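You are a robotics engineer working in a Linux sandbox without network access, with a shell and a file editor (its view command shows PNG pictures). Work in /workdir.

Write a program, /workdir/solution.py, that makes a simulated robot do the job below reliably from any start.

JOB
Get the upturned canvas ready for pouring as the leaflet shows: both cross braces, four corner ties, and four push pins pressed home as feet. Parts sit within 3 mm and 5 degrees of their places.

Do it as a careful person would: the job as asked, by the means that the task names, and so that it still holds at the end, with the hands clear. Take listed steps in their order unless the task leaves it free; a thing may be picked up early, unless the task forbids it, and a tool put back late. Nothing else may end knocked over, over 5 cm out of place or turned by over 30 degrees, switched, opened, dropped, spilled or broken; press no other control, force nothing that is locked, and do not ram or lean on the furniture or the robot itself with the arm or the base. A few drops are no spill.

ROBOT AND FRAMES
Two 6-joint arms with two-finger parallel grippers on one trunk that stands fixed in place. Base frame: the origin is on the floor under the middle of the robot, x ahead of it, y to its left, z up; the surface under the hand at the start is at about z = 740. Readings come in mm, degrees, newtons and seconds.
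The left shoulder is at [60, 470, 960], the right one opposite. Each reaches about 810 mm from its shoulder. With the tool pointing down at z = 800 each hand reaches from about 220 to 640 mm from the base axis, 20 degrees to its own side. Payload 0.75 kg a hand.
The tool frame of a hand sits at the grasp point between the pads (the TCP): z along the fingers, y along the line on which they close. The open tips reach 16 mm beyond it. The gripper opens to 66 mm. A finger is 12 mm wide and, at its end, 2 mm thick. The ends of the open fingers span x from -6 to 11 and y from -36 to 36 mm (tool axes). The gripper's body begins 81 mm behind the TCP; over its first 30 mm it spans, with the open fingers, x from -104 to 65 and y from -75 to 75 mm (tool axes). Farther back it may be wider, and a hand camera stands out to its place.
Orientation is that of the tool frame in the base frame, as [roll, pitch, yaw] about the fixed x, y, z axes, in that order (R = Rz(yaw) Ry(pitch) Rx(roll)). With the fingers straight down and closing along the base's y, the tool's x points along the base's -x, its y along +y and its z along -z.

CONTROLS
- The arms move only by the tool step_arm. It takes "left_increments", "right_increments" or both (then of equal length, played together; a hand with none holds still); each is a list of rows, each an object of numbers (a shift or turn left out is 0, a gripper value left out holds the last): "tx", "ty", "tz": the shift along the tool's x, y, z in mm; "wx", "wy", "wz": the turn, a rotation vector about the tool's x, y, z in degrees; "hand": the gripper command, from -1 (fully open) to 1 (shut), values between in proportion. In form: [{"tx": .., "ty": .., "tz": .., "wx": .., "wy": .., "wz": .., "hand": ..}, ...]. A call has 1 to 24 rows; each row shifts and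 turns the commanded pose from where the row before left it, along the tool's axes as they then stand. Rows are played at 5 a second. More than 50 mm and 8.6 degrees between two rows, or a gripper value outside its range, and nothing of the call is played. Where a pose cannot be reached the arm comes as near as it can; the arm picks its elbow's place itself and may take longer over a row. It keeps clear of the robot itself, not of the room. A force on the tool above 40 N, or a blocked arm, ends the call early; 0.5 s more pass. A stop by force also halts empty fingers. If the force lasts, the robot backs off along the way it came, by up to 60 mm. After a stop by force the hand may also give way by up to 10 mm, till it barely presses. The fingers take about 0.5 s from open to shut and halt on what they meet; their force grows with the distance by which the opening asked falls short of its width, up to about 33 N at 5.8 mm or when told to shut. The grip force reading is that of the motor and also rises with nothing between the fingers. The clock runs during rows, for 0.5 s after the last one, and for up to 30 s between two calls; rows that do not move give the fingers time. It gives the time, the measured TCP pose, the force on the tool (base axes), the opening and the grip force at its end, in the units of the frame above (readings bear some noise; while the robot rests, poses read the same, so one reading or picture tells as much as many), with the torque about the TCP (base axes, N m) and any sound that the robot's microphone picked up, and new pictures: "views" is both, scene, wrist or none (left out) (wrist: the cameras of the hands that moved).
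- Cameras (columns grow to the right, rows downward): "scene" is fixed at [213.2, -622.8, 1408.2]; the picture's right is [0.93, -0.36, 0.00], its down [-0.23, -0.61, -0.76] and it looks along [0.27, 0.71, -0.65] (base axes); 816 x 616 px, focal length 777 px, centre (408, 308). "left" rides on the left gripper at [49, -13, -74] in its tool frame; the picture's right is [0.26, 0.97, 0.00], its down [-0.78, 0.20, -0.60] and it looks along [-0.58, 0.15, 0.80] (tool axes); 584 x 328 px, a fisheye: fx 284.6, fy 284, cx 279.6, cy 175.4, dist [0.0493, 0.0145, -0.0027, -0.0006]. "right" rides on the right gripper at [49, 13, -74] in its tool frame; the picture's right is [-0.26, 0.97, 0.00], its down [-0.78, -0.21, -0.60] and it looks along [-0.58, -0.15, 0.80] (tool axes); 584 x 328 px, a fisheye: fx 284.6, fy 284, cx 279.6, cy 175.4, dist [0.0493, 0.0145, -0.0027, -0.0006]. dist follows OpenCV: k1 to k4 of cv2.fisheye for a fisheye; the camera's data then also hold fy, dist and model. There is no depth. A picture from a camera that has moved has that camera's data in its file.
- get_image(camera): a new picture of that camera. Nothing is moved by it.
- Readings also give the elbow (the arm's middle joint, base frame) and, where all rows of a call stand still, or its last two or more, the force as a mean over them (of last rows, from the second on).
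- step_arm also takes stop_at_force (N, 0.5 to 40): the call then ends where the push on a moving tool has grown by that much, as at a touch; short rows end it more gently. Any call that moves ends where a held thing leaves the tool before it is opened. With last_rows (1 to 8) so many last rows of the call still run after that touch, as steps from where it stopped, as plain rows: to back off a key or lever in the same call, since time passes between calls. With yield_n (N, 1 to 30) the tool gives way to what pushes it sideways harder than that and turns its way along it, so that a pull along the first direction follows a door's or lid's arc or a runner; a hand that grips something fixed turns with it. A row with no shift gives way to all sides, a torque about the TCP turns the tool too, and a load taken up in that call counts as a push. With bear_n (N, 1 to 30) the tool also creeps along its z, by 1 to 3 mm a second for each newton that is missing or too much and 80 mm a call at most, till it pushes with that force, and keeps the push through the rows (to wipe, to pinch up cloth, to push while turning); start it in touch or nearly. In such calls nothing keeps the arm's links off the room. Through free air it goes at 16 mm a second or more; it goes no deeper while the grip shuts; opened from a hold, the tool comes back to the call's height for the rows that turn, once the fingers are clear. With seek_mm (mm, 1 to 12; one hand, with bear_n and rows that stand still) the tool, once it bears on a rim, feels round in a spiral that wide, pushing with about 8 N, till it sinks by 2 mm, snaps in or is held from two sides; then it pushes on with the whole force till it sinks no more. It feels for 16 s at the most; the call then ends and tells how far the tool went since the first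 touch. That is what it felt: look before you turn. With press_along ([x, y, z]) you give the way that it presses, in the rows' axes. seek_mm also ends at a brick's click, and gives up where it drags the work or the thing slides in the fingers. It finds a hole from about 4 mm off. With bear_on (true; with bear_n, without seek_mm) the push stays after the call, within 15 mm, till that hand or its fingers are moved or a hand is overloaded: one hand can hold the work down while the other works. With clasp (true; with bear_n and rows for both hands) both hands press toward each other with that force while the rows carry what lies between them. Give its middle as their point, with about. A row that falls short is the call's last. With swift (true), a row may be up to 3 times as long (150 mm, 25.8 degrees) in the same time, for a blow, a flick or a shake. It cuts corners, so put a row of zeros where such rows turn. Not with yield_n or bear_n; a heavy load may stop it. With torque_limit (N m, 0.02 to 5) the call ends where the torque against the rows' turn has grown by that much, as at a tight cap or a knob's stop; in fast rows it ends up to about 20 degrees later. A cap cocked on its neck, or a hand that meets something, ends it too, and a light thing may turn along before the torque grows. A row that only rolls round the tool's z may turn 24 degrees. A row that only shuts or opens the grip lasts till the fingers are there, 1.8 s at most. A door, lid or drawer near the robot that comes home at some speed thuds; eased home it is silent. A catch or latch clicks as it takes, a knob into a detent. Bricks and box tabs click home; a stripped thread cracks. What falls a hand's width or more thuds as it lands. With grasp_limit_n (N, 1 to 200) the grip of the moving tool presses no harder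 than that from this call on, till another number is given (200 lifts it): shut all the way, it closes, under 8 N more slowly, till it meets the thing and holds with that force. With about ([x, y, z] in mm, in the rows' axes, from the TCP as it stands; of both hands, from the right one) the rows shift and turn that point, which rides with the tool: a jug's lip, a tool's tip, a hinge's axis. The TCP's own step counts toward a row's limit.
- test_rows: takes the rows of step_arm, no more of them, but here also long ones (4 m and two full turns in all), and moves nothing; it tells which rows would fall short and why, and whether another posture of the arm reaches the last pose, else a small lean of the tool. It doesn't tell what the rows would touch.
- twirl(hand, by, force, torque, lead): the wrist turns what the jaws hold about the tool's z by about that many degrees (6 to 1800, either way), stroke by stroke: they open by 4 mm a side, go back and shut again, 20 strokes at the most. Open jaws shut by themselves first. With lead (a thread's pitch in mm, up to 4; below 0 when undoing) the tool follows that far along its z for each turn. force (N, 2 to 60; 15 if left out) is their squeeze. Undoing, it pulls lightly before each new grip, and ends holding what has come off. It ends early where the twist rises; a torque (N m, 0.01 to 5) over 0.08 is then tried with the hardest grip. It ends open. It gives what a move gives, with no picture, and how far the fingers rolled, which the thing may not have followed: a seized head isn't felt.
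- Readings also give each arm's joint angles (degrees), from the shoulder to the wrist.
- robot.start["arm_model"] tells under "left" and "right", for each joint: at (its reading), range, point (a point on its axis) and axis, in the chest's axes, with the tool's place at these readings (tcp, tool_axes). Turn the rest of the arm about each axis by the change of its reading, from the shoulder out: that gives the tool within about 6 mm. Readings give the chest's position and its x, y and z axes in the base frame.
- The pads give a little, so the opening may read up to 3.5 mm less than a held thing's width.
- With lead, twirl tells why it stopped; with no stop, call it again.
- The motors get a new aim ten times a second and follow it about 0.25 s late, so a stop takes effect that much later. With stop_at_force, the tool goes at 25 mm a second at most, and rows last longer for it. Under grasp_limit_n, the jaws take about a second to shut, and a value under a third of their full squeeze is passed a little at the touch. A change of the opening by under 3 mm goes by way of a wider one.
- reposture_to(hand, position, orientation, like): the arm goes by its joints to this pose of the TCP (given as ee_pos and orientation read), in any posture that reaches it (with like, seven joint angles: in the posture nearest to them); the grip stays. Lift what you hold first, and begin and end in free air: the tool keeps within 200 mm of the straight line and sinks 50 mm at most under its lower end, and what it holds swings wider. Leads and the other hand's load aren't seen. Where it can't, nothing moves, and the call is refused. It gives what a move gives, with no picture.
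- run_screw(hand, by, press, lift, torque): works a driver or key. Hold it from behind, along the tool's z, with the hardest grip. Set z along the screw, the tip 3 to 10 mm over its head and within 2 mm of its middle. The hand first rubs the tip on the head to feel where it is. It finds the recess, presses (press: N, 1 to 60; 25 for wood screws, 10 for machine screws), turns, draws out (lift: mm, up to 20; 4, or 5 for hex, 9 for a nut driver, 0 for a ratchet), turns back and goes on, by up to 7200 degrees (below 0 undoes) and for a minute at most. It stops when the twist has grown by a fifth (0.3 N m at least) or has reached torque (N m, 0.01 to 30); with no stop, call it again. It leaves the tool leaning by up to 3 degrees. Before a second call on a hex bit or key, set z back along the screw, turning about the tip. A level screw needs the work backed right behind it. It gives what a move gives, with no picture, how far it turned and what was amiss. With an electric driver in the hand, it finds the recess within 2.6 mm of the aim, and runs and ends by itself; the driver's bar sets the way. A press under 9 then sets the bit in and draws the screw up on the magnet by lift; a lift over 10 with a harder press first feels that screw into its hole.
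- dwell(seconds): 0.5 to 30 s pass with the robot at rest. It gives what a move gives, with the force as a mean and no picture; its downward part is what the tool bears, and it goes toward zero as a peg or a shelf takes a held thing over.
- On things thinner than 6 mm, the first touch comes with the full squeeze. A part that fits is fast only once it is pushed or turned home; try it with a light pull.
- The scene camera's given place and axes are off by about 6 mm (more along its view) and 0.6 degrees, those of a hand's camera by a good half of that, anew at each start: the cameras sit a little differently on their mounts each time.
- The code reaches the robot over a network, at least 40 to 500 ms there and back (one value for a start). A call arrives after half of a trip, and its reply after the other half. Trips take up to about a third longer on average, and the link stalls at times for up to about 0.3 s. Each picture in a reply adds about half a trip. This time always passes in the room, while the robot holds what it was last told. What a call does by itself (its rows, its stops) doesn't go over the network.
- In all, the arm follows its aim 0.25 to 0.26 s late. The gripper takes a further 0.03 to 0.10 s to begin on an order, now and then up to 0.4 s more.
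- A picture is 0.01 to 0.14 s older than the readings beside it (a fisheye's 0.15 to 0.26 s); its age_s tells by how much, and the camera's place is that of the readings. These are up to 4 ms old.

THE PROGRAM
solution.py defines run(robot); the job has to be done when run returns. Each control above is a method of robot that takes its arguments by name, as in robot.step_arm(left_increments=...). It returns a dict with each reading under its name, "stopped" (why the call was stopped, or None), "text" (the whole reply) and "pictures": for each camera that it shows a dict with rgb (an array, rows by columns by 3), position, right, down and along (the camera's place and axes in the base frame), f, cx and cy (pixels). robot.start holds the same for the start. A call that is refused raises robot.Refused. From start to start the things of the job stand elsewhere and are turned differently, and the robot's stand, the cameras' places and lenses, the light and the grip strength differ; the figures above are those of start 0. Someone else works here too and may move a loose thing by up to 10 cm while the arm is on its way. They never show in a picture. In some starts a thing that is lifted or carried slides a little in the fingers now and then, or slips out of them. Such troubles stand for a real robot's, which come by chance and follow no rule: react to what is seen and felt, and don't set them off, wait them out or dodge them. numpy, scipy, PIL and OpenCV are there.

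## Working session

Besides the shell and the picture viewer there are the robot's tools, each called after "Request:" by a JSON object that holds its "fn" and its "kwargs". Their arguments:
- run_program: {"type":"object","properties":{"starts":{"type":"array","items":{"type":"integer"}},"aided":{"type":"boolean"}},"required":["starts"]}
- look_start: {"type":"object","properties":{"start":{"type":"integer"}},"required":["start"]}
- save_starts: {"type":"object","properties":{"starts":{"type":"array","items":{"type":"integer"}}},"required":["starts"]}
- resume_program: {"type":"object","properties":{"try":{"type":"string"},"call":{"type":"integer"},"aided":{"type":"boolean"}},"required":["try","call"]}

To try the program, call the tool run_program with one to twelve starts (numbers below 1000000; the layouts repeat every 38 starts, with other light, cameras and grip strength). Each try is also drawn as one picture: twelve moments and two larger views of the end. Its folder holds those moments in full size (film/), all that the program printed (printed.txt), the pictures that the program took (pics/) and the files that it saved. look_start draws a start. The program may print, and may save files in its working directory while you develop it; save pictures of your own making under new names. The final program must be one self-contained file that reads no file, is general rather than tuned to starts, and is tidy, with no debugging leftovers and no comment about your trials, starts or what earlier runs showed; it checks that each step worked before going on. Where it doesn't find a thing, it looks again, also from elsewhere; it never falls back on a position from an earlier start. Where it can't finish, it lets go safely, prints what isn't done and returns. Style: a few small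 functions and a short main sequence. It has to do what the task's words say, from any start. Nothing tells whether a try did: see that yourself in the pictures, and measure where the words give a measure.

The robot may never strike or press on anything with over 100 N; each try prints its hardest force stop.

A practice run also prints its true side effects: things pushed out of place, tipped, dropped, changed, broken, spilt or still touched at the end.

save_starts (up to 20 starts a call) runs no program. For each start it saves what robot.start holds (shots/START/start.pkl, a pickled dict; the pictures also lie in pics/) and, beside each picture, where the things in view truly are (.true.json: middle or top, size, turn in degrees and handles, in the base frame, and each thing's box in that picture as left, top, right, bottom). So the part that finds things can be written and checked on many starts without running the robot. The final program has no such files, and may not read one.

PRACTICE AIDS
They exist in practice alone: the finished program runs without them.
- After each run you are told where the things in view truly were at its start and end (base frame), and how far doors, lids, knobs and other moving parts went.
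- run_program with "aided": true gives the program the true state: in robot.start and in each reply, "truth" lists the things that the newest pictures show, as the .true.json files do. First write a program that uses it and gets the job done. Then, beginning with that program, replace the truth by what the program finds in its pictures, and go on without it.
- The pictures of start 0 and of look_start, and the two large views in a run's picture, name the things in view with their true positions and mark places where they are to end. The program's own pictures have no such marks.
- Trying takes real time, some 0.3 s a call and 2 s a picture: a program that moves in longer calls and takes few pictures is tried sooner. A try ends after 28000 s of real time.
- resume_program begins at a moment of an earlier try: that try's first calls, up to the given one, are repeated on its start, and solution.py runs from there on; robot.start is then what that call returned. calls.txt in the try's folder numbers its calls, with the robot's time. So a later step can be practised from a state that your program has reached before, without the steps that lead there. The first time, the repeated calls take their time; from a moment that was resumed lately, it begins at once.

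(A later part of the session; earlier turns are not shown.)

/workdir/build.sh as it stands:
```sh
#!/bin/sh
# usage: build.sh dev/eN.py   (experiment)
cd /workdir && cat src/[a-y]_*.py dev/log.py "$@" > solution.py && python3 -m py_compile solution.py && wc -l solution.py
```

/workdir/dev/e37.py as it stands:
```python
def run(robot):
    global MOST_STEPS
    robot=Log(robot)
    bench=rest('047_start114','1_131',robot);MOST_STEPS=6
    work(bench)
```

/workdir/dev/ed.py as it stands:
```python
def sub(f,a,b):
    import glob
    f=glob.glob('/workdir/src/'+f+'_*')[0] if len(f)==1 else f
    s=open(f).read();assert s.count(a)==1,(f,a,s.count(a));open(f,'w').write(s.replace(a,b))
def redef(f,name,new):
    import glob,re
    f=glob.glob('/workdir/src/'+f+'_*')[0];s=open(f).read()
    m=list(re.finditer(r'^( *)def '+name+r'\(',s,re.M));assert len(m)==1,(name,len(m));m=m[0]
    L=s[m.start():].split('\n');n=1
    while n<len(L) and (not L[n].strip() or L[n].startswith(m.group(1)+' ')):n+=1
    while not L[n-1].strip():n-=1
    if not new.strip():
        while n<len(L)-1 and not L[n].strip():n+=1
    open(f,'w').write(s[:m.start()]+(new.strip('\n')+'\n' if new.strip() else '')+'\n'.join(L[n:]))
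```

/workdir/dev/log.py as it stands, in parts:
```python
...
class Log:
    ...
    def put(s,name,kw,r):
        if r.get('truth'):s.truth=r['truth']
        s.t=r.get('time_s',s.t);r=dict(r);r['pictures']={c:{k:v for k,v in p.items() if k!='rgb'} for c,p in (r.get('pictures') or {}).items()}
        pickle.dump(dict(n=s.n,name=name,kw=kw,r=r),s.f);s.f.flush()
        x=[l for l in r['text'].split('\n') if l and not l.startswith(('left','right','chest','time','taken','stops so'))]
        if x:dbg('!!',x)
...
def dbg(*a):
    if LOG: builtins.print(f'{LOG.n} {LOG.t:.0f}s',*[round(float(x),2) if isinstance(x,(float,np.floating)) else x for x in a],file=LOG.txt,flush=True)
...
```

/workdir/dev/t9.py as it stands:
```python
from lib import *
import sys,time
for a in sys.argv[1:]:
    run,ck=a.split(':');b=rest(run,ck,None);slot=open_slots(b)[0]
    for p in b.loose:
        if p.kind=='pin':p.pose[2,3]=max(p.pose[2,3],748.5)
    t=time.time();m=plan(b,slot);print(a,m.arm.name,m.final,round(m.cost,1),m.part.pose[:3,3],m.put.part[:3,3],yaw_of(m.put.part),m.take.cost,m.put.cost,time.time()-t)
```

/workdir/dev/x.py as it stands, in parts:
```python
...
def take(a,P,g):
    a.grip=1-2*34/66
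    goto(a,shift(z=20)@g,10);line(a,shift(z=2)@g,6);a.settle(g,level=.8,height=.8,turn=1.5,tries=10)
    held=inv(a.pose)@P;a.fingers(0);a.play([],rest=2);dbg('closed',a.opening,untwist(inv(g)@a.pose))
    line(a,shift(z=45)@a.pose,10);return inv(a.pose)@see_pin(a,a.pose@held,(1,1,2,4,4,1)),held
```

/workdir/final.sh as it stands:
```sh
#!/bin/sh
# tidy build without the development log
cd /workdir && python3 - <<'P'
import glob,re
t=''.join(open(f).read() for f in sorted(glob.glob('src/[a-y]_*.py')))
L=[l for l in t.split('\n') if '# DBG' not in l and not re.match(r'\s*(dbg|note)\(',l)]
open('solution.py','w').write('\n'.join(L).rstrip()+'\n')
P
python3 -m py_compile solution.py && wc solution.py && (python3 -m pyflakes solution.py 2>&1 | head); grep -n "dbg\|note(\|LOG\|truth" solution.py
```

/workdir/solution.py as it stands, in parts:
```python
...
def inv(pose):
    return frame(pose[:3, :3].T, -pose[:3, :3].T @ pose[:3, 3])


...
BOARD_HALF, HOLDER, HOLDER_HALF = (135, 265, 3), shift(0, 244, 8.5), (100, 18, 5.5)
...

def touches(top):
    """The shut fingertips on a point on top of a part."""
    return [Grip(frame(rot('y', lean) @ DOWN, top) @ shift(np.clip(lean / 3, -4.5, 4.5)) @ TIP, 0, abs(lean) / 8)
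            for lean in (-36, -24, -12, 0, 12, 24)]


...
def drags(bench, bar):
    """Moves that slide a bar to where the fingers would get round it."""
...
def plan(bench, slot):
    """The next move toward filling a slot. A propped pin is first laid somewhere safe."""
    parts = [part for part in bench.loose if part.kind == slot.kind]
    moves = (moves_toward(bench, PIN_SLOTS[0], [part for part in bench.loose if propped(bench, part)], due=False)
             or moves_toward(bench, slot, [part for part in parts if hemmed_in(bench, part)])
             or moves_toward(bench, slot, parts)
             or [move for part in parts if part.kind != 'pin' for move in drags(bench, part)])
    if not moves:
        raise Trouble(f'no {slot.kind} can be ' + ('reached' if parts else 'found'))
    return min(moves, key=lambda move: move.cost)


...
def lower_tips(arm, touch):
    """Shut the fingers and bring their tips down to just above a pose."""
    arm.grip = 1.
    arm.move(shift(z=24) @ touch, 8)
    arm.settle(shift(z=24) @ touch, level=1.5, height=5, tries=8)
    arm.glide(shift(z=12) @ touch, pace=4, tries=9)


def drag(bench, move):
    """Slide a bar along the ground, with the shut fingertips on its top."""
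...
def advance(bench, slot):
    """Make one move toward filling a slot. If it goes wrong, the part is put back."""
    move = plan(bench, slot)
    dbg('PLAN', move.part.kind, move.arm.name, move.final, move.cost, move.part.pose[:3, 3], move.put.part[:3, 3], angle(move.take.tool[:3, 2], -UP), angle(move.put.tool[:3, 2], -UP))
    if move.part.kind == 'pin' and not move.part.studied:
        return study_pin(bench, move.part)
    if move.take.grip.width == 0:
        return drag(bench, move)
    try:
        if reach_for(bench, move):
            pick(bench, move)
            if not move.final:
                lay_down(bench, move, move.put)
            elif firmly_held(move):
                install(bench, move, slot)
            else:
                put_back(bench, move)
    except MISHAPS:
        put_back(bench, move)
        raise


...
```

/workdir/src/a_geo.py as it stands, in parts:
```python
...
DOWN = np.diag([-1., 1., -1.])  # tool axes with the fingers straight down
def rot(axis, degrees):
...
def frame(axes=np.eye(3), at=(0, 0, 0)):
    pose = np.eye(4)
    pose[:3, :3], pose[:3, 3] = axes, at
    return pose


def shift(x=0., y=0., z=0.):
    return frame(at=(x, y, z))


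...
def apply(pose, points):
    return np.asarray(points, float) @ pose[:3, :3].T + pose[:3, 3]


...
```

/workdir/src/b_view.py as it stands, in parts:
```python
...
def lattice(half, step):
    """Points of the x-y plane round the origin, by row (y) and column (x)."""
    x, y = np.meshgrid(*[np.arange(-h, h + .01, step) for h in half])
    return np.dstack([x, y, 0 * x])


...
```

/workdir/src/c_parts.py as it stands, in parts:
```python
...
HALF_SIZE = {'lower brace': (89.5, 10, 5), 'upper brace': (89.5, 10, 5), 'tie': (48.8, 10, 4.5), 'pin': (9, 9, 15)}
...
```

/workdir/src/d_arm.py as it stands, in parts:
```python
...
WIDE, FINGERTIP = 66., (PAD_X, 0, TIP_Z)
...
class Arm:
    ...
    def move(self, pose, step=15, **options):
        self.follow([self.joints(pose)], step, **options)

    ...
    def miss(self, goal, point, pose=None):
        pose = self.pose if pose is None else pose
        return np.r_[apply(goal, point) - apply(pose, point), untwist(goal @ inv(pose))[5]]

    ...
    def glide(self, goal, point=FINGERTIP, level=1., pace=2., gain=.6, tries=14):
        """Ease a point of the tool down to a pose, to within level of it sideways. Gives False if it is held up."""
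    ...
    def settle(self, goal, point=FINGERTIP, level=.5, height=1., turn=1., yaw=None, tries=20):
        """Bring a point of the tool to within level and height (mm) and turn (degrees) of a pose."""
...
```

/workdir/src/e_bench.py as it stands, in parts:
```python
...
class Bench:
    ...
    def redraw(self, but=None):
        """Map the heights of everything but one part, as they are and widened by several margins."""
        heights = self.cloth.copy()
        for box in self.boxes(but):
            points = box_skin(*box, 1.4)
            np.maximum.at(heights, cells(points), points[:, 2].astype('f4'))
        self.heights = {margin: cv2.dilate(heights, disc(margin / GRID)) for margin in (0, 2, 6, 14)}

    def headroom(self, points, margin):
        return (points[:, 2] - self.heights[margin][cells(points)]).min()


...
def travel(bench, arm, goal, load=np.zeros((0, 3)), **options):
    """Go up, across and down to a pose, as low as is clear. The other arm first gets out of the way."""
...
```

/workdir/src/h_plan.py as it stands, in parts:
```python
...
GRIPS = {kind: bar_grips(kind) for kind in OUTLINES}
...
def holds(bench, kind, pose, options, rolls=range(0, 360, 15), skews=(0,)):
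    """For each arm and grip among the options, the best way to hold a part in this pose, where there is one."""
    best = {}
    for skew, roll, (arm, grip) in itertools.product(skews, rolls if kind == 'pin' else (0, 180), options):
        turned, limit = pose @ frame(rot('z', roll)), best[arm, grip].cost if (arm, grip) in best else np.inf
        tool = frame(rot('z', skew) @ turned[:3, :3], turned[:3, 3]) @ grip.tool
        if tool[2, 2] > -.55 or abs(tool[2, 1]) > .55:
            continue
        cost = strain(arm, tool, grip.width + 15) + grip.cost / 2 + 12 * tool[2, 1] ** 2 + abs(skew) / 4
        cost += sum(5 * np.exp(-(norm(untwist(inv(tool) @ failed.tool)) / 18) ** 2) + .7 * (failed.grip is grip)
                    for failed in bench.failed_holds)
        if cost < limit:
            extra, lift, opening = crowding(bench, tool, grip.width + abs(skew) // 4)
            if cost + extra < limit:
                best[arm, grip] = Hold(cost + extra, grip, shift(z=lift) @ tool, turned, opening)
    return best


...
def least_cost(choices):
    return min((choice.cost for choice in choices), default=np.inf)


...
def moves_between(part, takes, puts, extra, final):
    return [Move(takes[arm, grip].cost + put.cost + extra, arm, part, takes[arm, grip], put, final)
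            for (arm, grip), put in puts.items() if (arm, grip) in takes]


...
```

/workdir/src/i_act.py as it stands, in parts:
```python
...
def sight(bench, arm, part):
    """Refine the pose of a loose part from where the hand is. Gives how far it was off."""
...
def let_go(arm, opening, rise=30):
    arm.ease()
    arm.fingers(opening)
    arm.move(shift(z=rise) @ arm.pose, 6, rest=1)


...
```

```bash
cd /workdir && cp old/src_048/* src/ && cd dev && cat > /tmp/p.py <<'E'
from ed import *
redef('h','drags','''def shoves(bench, bar):
    """Moves that push a bar along by its end, to where the fingers would get round it."""
    bench.redraw(but=bar)
    (x, y, z), moves = HALF_SIZE[bar.kind], []
    tips, grips = (list(itertools.product(bench.arms, kind)) for kind in (touches((-x - 13, 0, 4 - z)), GRIPS[bar.kind]))
    for start, way in itertools.product((bar.pose, bar.pose @ frame(rot('z', 180))), range(30, 111, 20)):
        if bench.headroom(apply(start @ shift(x + way / 2), lattice((way / 2 + 3, y - 3), 3).reshape(-1, 3)), 0) > 0:
            onward = holds(bench, bar.kind, start @ shift(way), grips)
            if onward:
                takes, puts = (holds(bench, bar.kind, start @ shift(at), tips, [0]) for at in (0, way))
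                moves += moves_between(bar, takes, puts, least_cost(onward.values()) + way / 20, False)
    bench.redraw()
    return moves
''')
sub('h','for move in drags(bench, part)','for move in shoves(bench, part)')
sub('h',"""    best = {}
    for skew, roll, (arm, grip) in itertools.product(skews, rolls if kind == 'pin' else (0, 180), options):""","""    best, rolls = {}, [roll for roll in rolls if kind == 'pin' or roll in (0, 180)]
    for skew, roll, (arm, grip) in itertools.product(skews, rolls, options):""")
redef('i','drag','''def shove(bench, move):
    """Push a bar along the ground, with the shut fingertips against its end."""
    arm, bar = move.arm, move.part
    bar.pose, arm.grip, bench.surveyed = move.take.part, -1., False
    travel(bench, arm, shift(z=45) @ move.take.tool, rest=1)
    sight(bench, arm, bar)
    start = shift(*(bar.pose - move.take.part)[:2, 3]) @ move.take.tool
    lower_tips(arm, start)
    arm.glide(start, pace=4, tries=9)
    for way in np.linspace(0, (move.put.part - move.take.part)[:3, 3], 8):
        arm.settle(shift(*way) @ start, level=3, height=2.5, turn=3, tries=4)
        dbg('shove', arm.miss(shift(*way) @ start, FINGERTIP), arm.force)
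    let_go(arm, 0)
''')
sub('j','return drag(bench, move)','return shove(bench, move)')
sub('h','"""The shut fingertips on a point on top of a part."""','"""The shut fingertips at a point of a part."""')
sub('h','def touches(top):','def touches(point):')
sub('h',"frame(rot('y', lean) @ DOWN, top) @ shift(np","frame(rot('y', lean) @ DOWN, point) @ shift(np")
E
cp /tmp/p.py ./_p.py && python3 _p.py && rm _p.py; grep -n "def lattice" -A6 ../src/*.py; python3 t9.py 047_start114:1_131; cd ..; ./build.sh dev/e37.py
```

```text
../src/b_view.py:83:def lattice(half, step):
../src/b_view.py-84-    """Points of the x-y plane round the origin, by row (y) and column (x)."""
../src/b_view.py-85-    x, y = np.meshgrid(*[np.arange(-h, h + .01, step) for h in half])
../src/b_view.py-86-    return np.dstack([x, y, 0 * x])
../src/b_view.py-87-
../src/b_view.py-88-
../src/b_view.py-89-def disc(radius):
047_start114:1_131 left False 9.9 [413.34 129.98 749.02] [343.34 130.71 748.91] 179.4073962466023 3.6993872662829537 2.0000290142056074 3.741518259048462
1842 solution.py
```

Request:
{"fn": "resume_program", "kwargs": {"try": "047_start114", "call": 131, "aided": true}}

```text
start 114: the program ran to its end; ended at 527 s after 146 calls; force stops 0; side effects: none; picture: runs/049_start114/film.png
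truly, at the start (base frame, mm): upturned canvas middle [412.0, -4.0, 759.0], turned -1.0 degrees; cross brace middle [435.0, 148.0, 751.0], turned -180.0 degrees; cross brace middle [435.0, 196.0, 751.0], turned -180.0 degrees; corner tie middle [317.0, -197.0, 750.0], turned -119.0 degrees; corner tie middle [534.0, -215.0, 750.0], turned -145.0 degrees; corner tie middle [461.0, -196.0, 750.0], turned -89.0 degrees; corner tie middle [551.0, -103.0, 750.0], turned 94.0 degrees; red push pin middle [659.0, 285.0, 749.0], turned -118.0 degrees; red push pin middle [574.0, 168.0, 753.0], turned -57.0 degrees; red push pin middle [272.0, 210.0, 749.0], turned 110.0 degrees; red push pin middle [605.0, 241.0, 749.0], turned 88.0 degrees; prep board middle [435.0, 2.0, 748.0], turned -90.0 degrees; yellow t-shirt middle [412.0, 380.0, 763.0], its own corners (two of the hem, then the upper outer ends) [[321.0, 389.0, 742.0], [370.0, 311.0, 755.0], [437.0, 279.0, 751.0], [410.0, 487.0, 741.0]], the middle of its top edge [503.0, 316.0, 754.0], 24% lying open; purple t-shirt middle [399.0, -397.0, 761.0], its own corners (two of the hem, then the upper outer ends) [[356.0, -405.0, 745.0], [342.0, -378.0, 742.0], [385.0, -442.0, 741.0], [342.0, -324.0, 741.0]], the middle of its top edge [438.0, -408.0, 746.0], 27% lying open; leaflet middle [693.0, 2.0, 873.0], turned -90.0 degrees
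truly, at the end (base frame, mm): upturned canvas middle [413.0, -4.0, 759.0], turned -1.0 degrees; cross brace middle [413.0, -4.0, 760.0], turned 89.0 degrees; cross brace middle [413.0, -5.0, 760.0], turned 179.0 degrees; corner tie middle [534.0, -215.0, 750.0], turned -145.0 degrees; corner tie middle [461.0, -196.0, 750.0], turned -89.0 degrees; corner tie middle [273.0, 128.0, 744.0], turned 90.0 degrees; red push pin middle [659.0, 285.0, 749.0], turned -118.0 degrees; red push pin middle [574.0, 167.0, 753.0], turned -61.0 degrees; red push pin middle [272.0, 210.0, 749.0], turned 110.0 degrees; red push pin middle [605.0, 241.0, 749.0], turned 88.0 degrees; prep board middle [435.0, 2.0, 748.0], turned -90.0 degrees; yellow t-shirt middle [412.0, 380.0, 763.0], its own corners (two of the hem, then the upper outer ends) [[321.0, 389.0, 742.0], [370.0, 311.0, 755.0], [437.0, 279.0, 751.0], [410.0, 487.0, 741.0]], the middle of its top edge [503.0, 316.0, 754.0], 24% lying open; leaflet middle [693.0, 2.0, 873.0], turned -90.0 degrees
```

```bash
cd /workdir && grep -E "shove|PLAN|TROUBLE|CHECK|survey|found" runs/049_start114/dbg.txt | cut -c1-190 | head -40
```

```text
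155 318s PLAN upper brace left False 10.02 [413.94 130.39 749.65] [343.95 131.21 750.01] 11.72 11.72
165 354s shove [ 0.34 -0.65  0.41  0.05] [-3.   2.1  1.8]
169 359s shove [ 3.6  -0.96  3.45  0.27] [ 1.  -0.8 -1.2]
173 363s shove [ 0.87 -0.16  0.12  0.01] [ 2.1 -2.1 -2. ]
175 366s shove [-0.24 -0.71  1.65 -0.01] [ 4.9 -4.5  0.4]
176 367s shove [-2.32 -1.18  1.73 -0.15] [ 5.2 -3.5 -0.7]
177 368s shove [-1.76 -1.33  1.95  0.12] [ 5.6 -3.  -0.4]
178 369s shove [-1.37 -1.8   1.99 -0.01] [ 6.  -3.2  0.3]
179 371s shove [-2.13 -1.71  1.7  -0.1 ] [ 5.1 -3.6 -1.2]
209 427s PLAN upper brace left True 4.12 [351.61 135.24 749.09] [412.21   3.24 759.  ] 24.73 24.0
252 489s CHECK upper brace 272 0.66 [ 1.38 -0.32  0.16  0.04  0.08 -0.07] TRUE [ 1. -1.  1.] t180
252 489s PLAN tie right False 16.25 [553.57 -95.48 749.17] [270.92 133.58 744.5 ] 23.78 24.0
```

View /workdir/runs/049_start114/film.png

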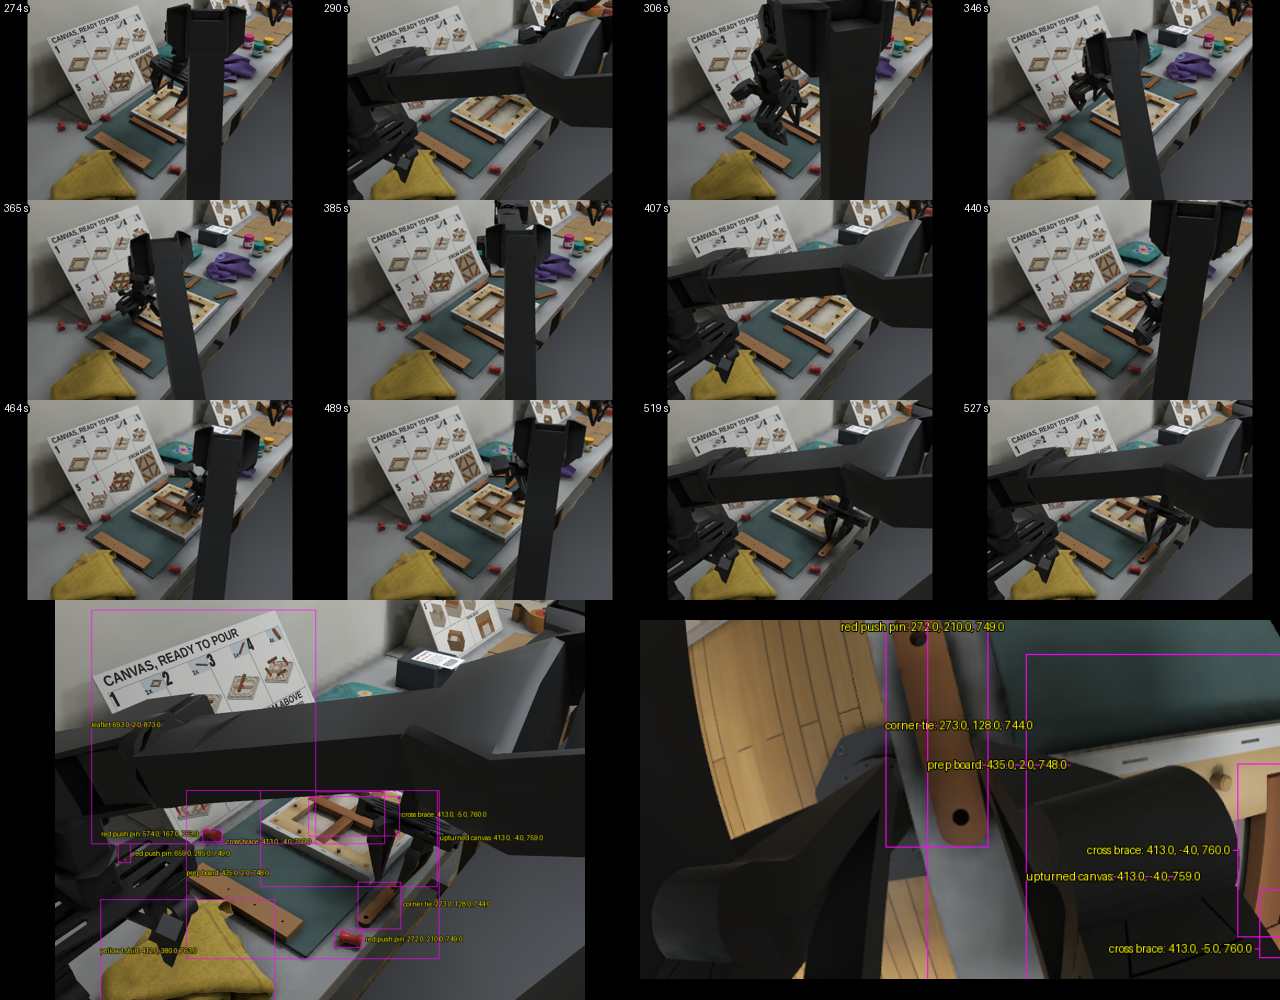

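```bash
cd /workdir/dev && cat > _p.py <<'E'
from ed import *
redef('h','shoves','''def shoves(bench, bar):
    """Moves that push a bar along by its end, to where the fingers would get round it, short of the table's edge."""
    bench.redraw(but=bar)
    (x, y, z), moves = HALF_SIZE[bar.kind], []
    tips, grips = (list(itertools.product(bench.arms, kind)) for kind in (touches((-x - 13, 0, 4 - z)), GRIPS[bar.kind]))
    for start, way in itertools.product((bar.pose, bar.pose @ frame(rot('z', 180))), range(30, 111, 20)):
        end, track = start @ shift(way), apply(start @ shift(x + way / 2), lattice((way / 2 + 3, y - 3), 3).reshape(-1, 3))
        free = bench.headroom(track, 0) > 0 and (inv(bench.board) @ end)[0, 3] > -BOARD_HALF[0]
        onward = holds(bench, bar.kind, end, grips) if free else {}
        if onward:
            takes, puts = (holds(bench, bar.kind, pose, tips, [0]) for pose in (start, end))
            moves += moves_between(bar, takes, puts, least_cost(onward.values()) + way / 20, False)
    bench.redraw()
    return moves
''')
E
python3 _p.py && rm _p.py; python3 t9.py 047_start114:1_131; cd ..; ./final.sh; python3 dev/unused.py solution.py; grep -nE "dbg|note\(|DBG|truth|open\(|pickle" solution.py; mkdir -p old/src_050; cp src/* old/src_050/
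```

```text
047_start114:1_131 left False 9.9 [413.34 129.98 749.02] [343.34 130.71 748.91] 179.4073962466023 3.6993872662829537 2.0000290142056074 2.681638479232788
 1743 10776 81800 solution.py
python3.13: No module named pyflakes
unused global run
130 0
```

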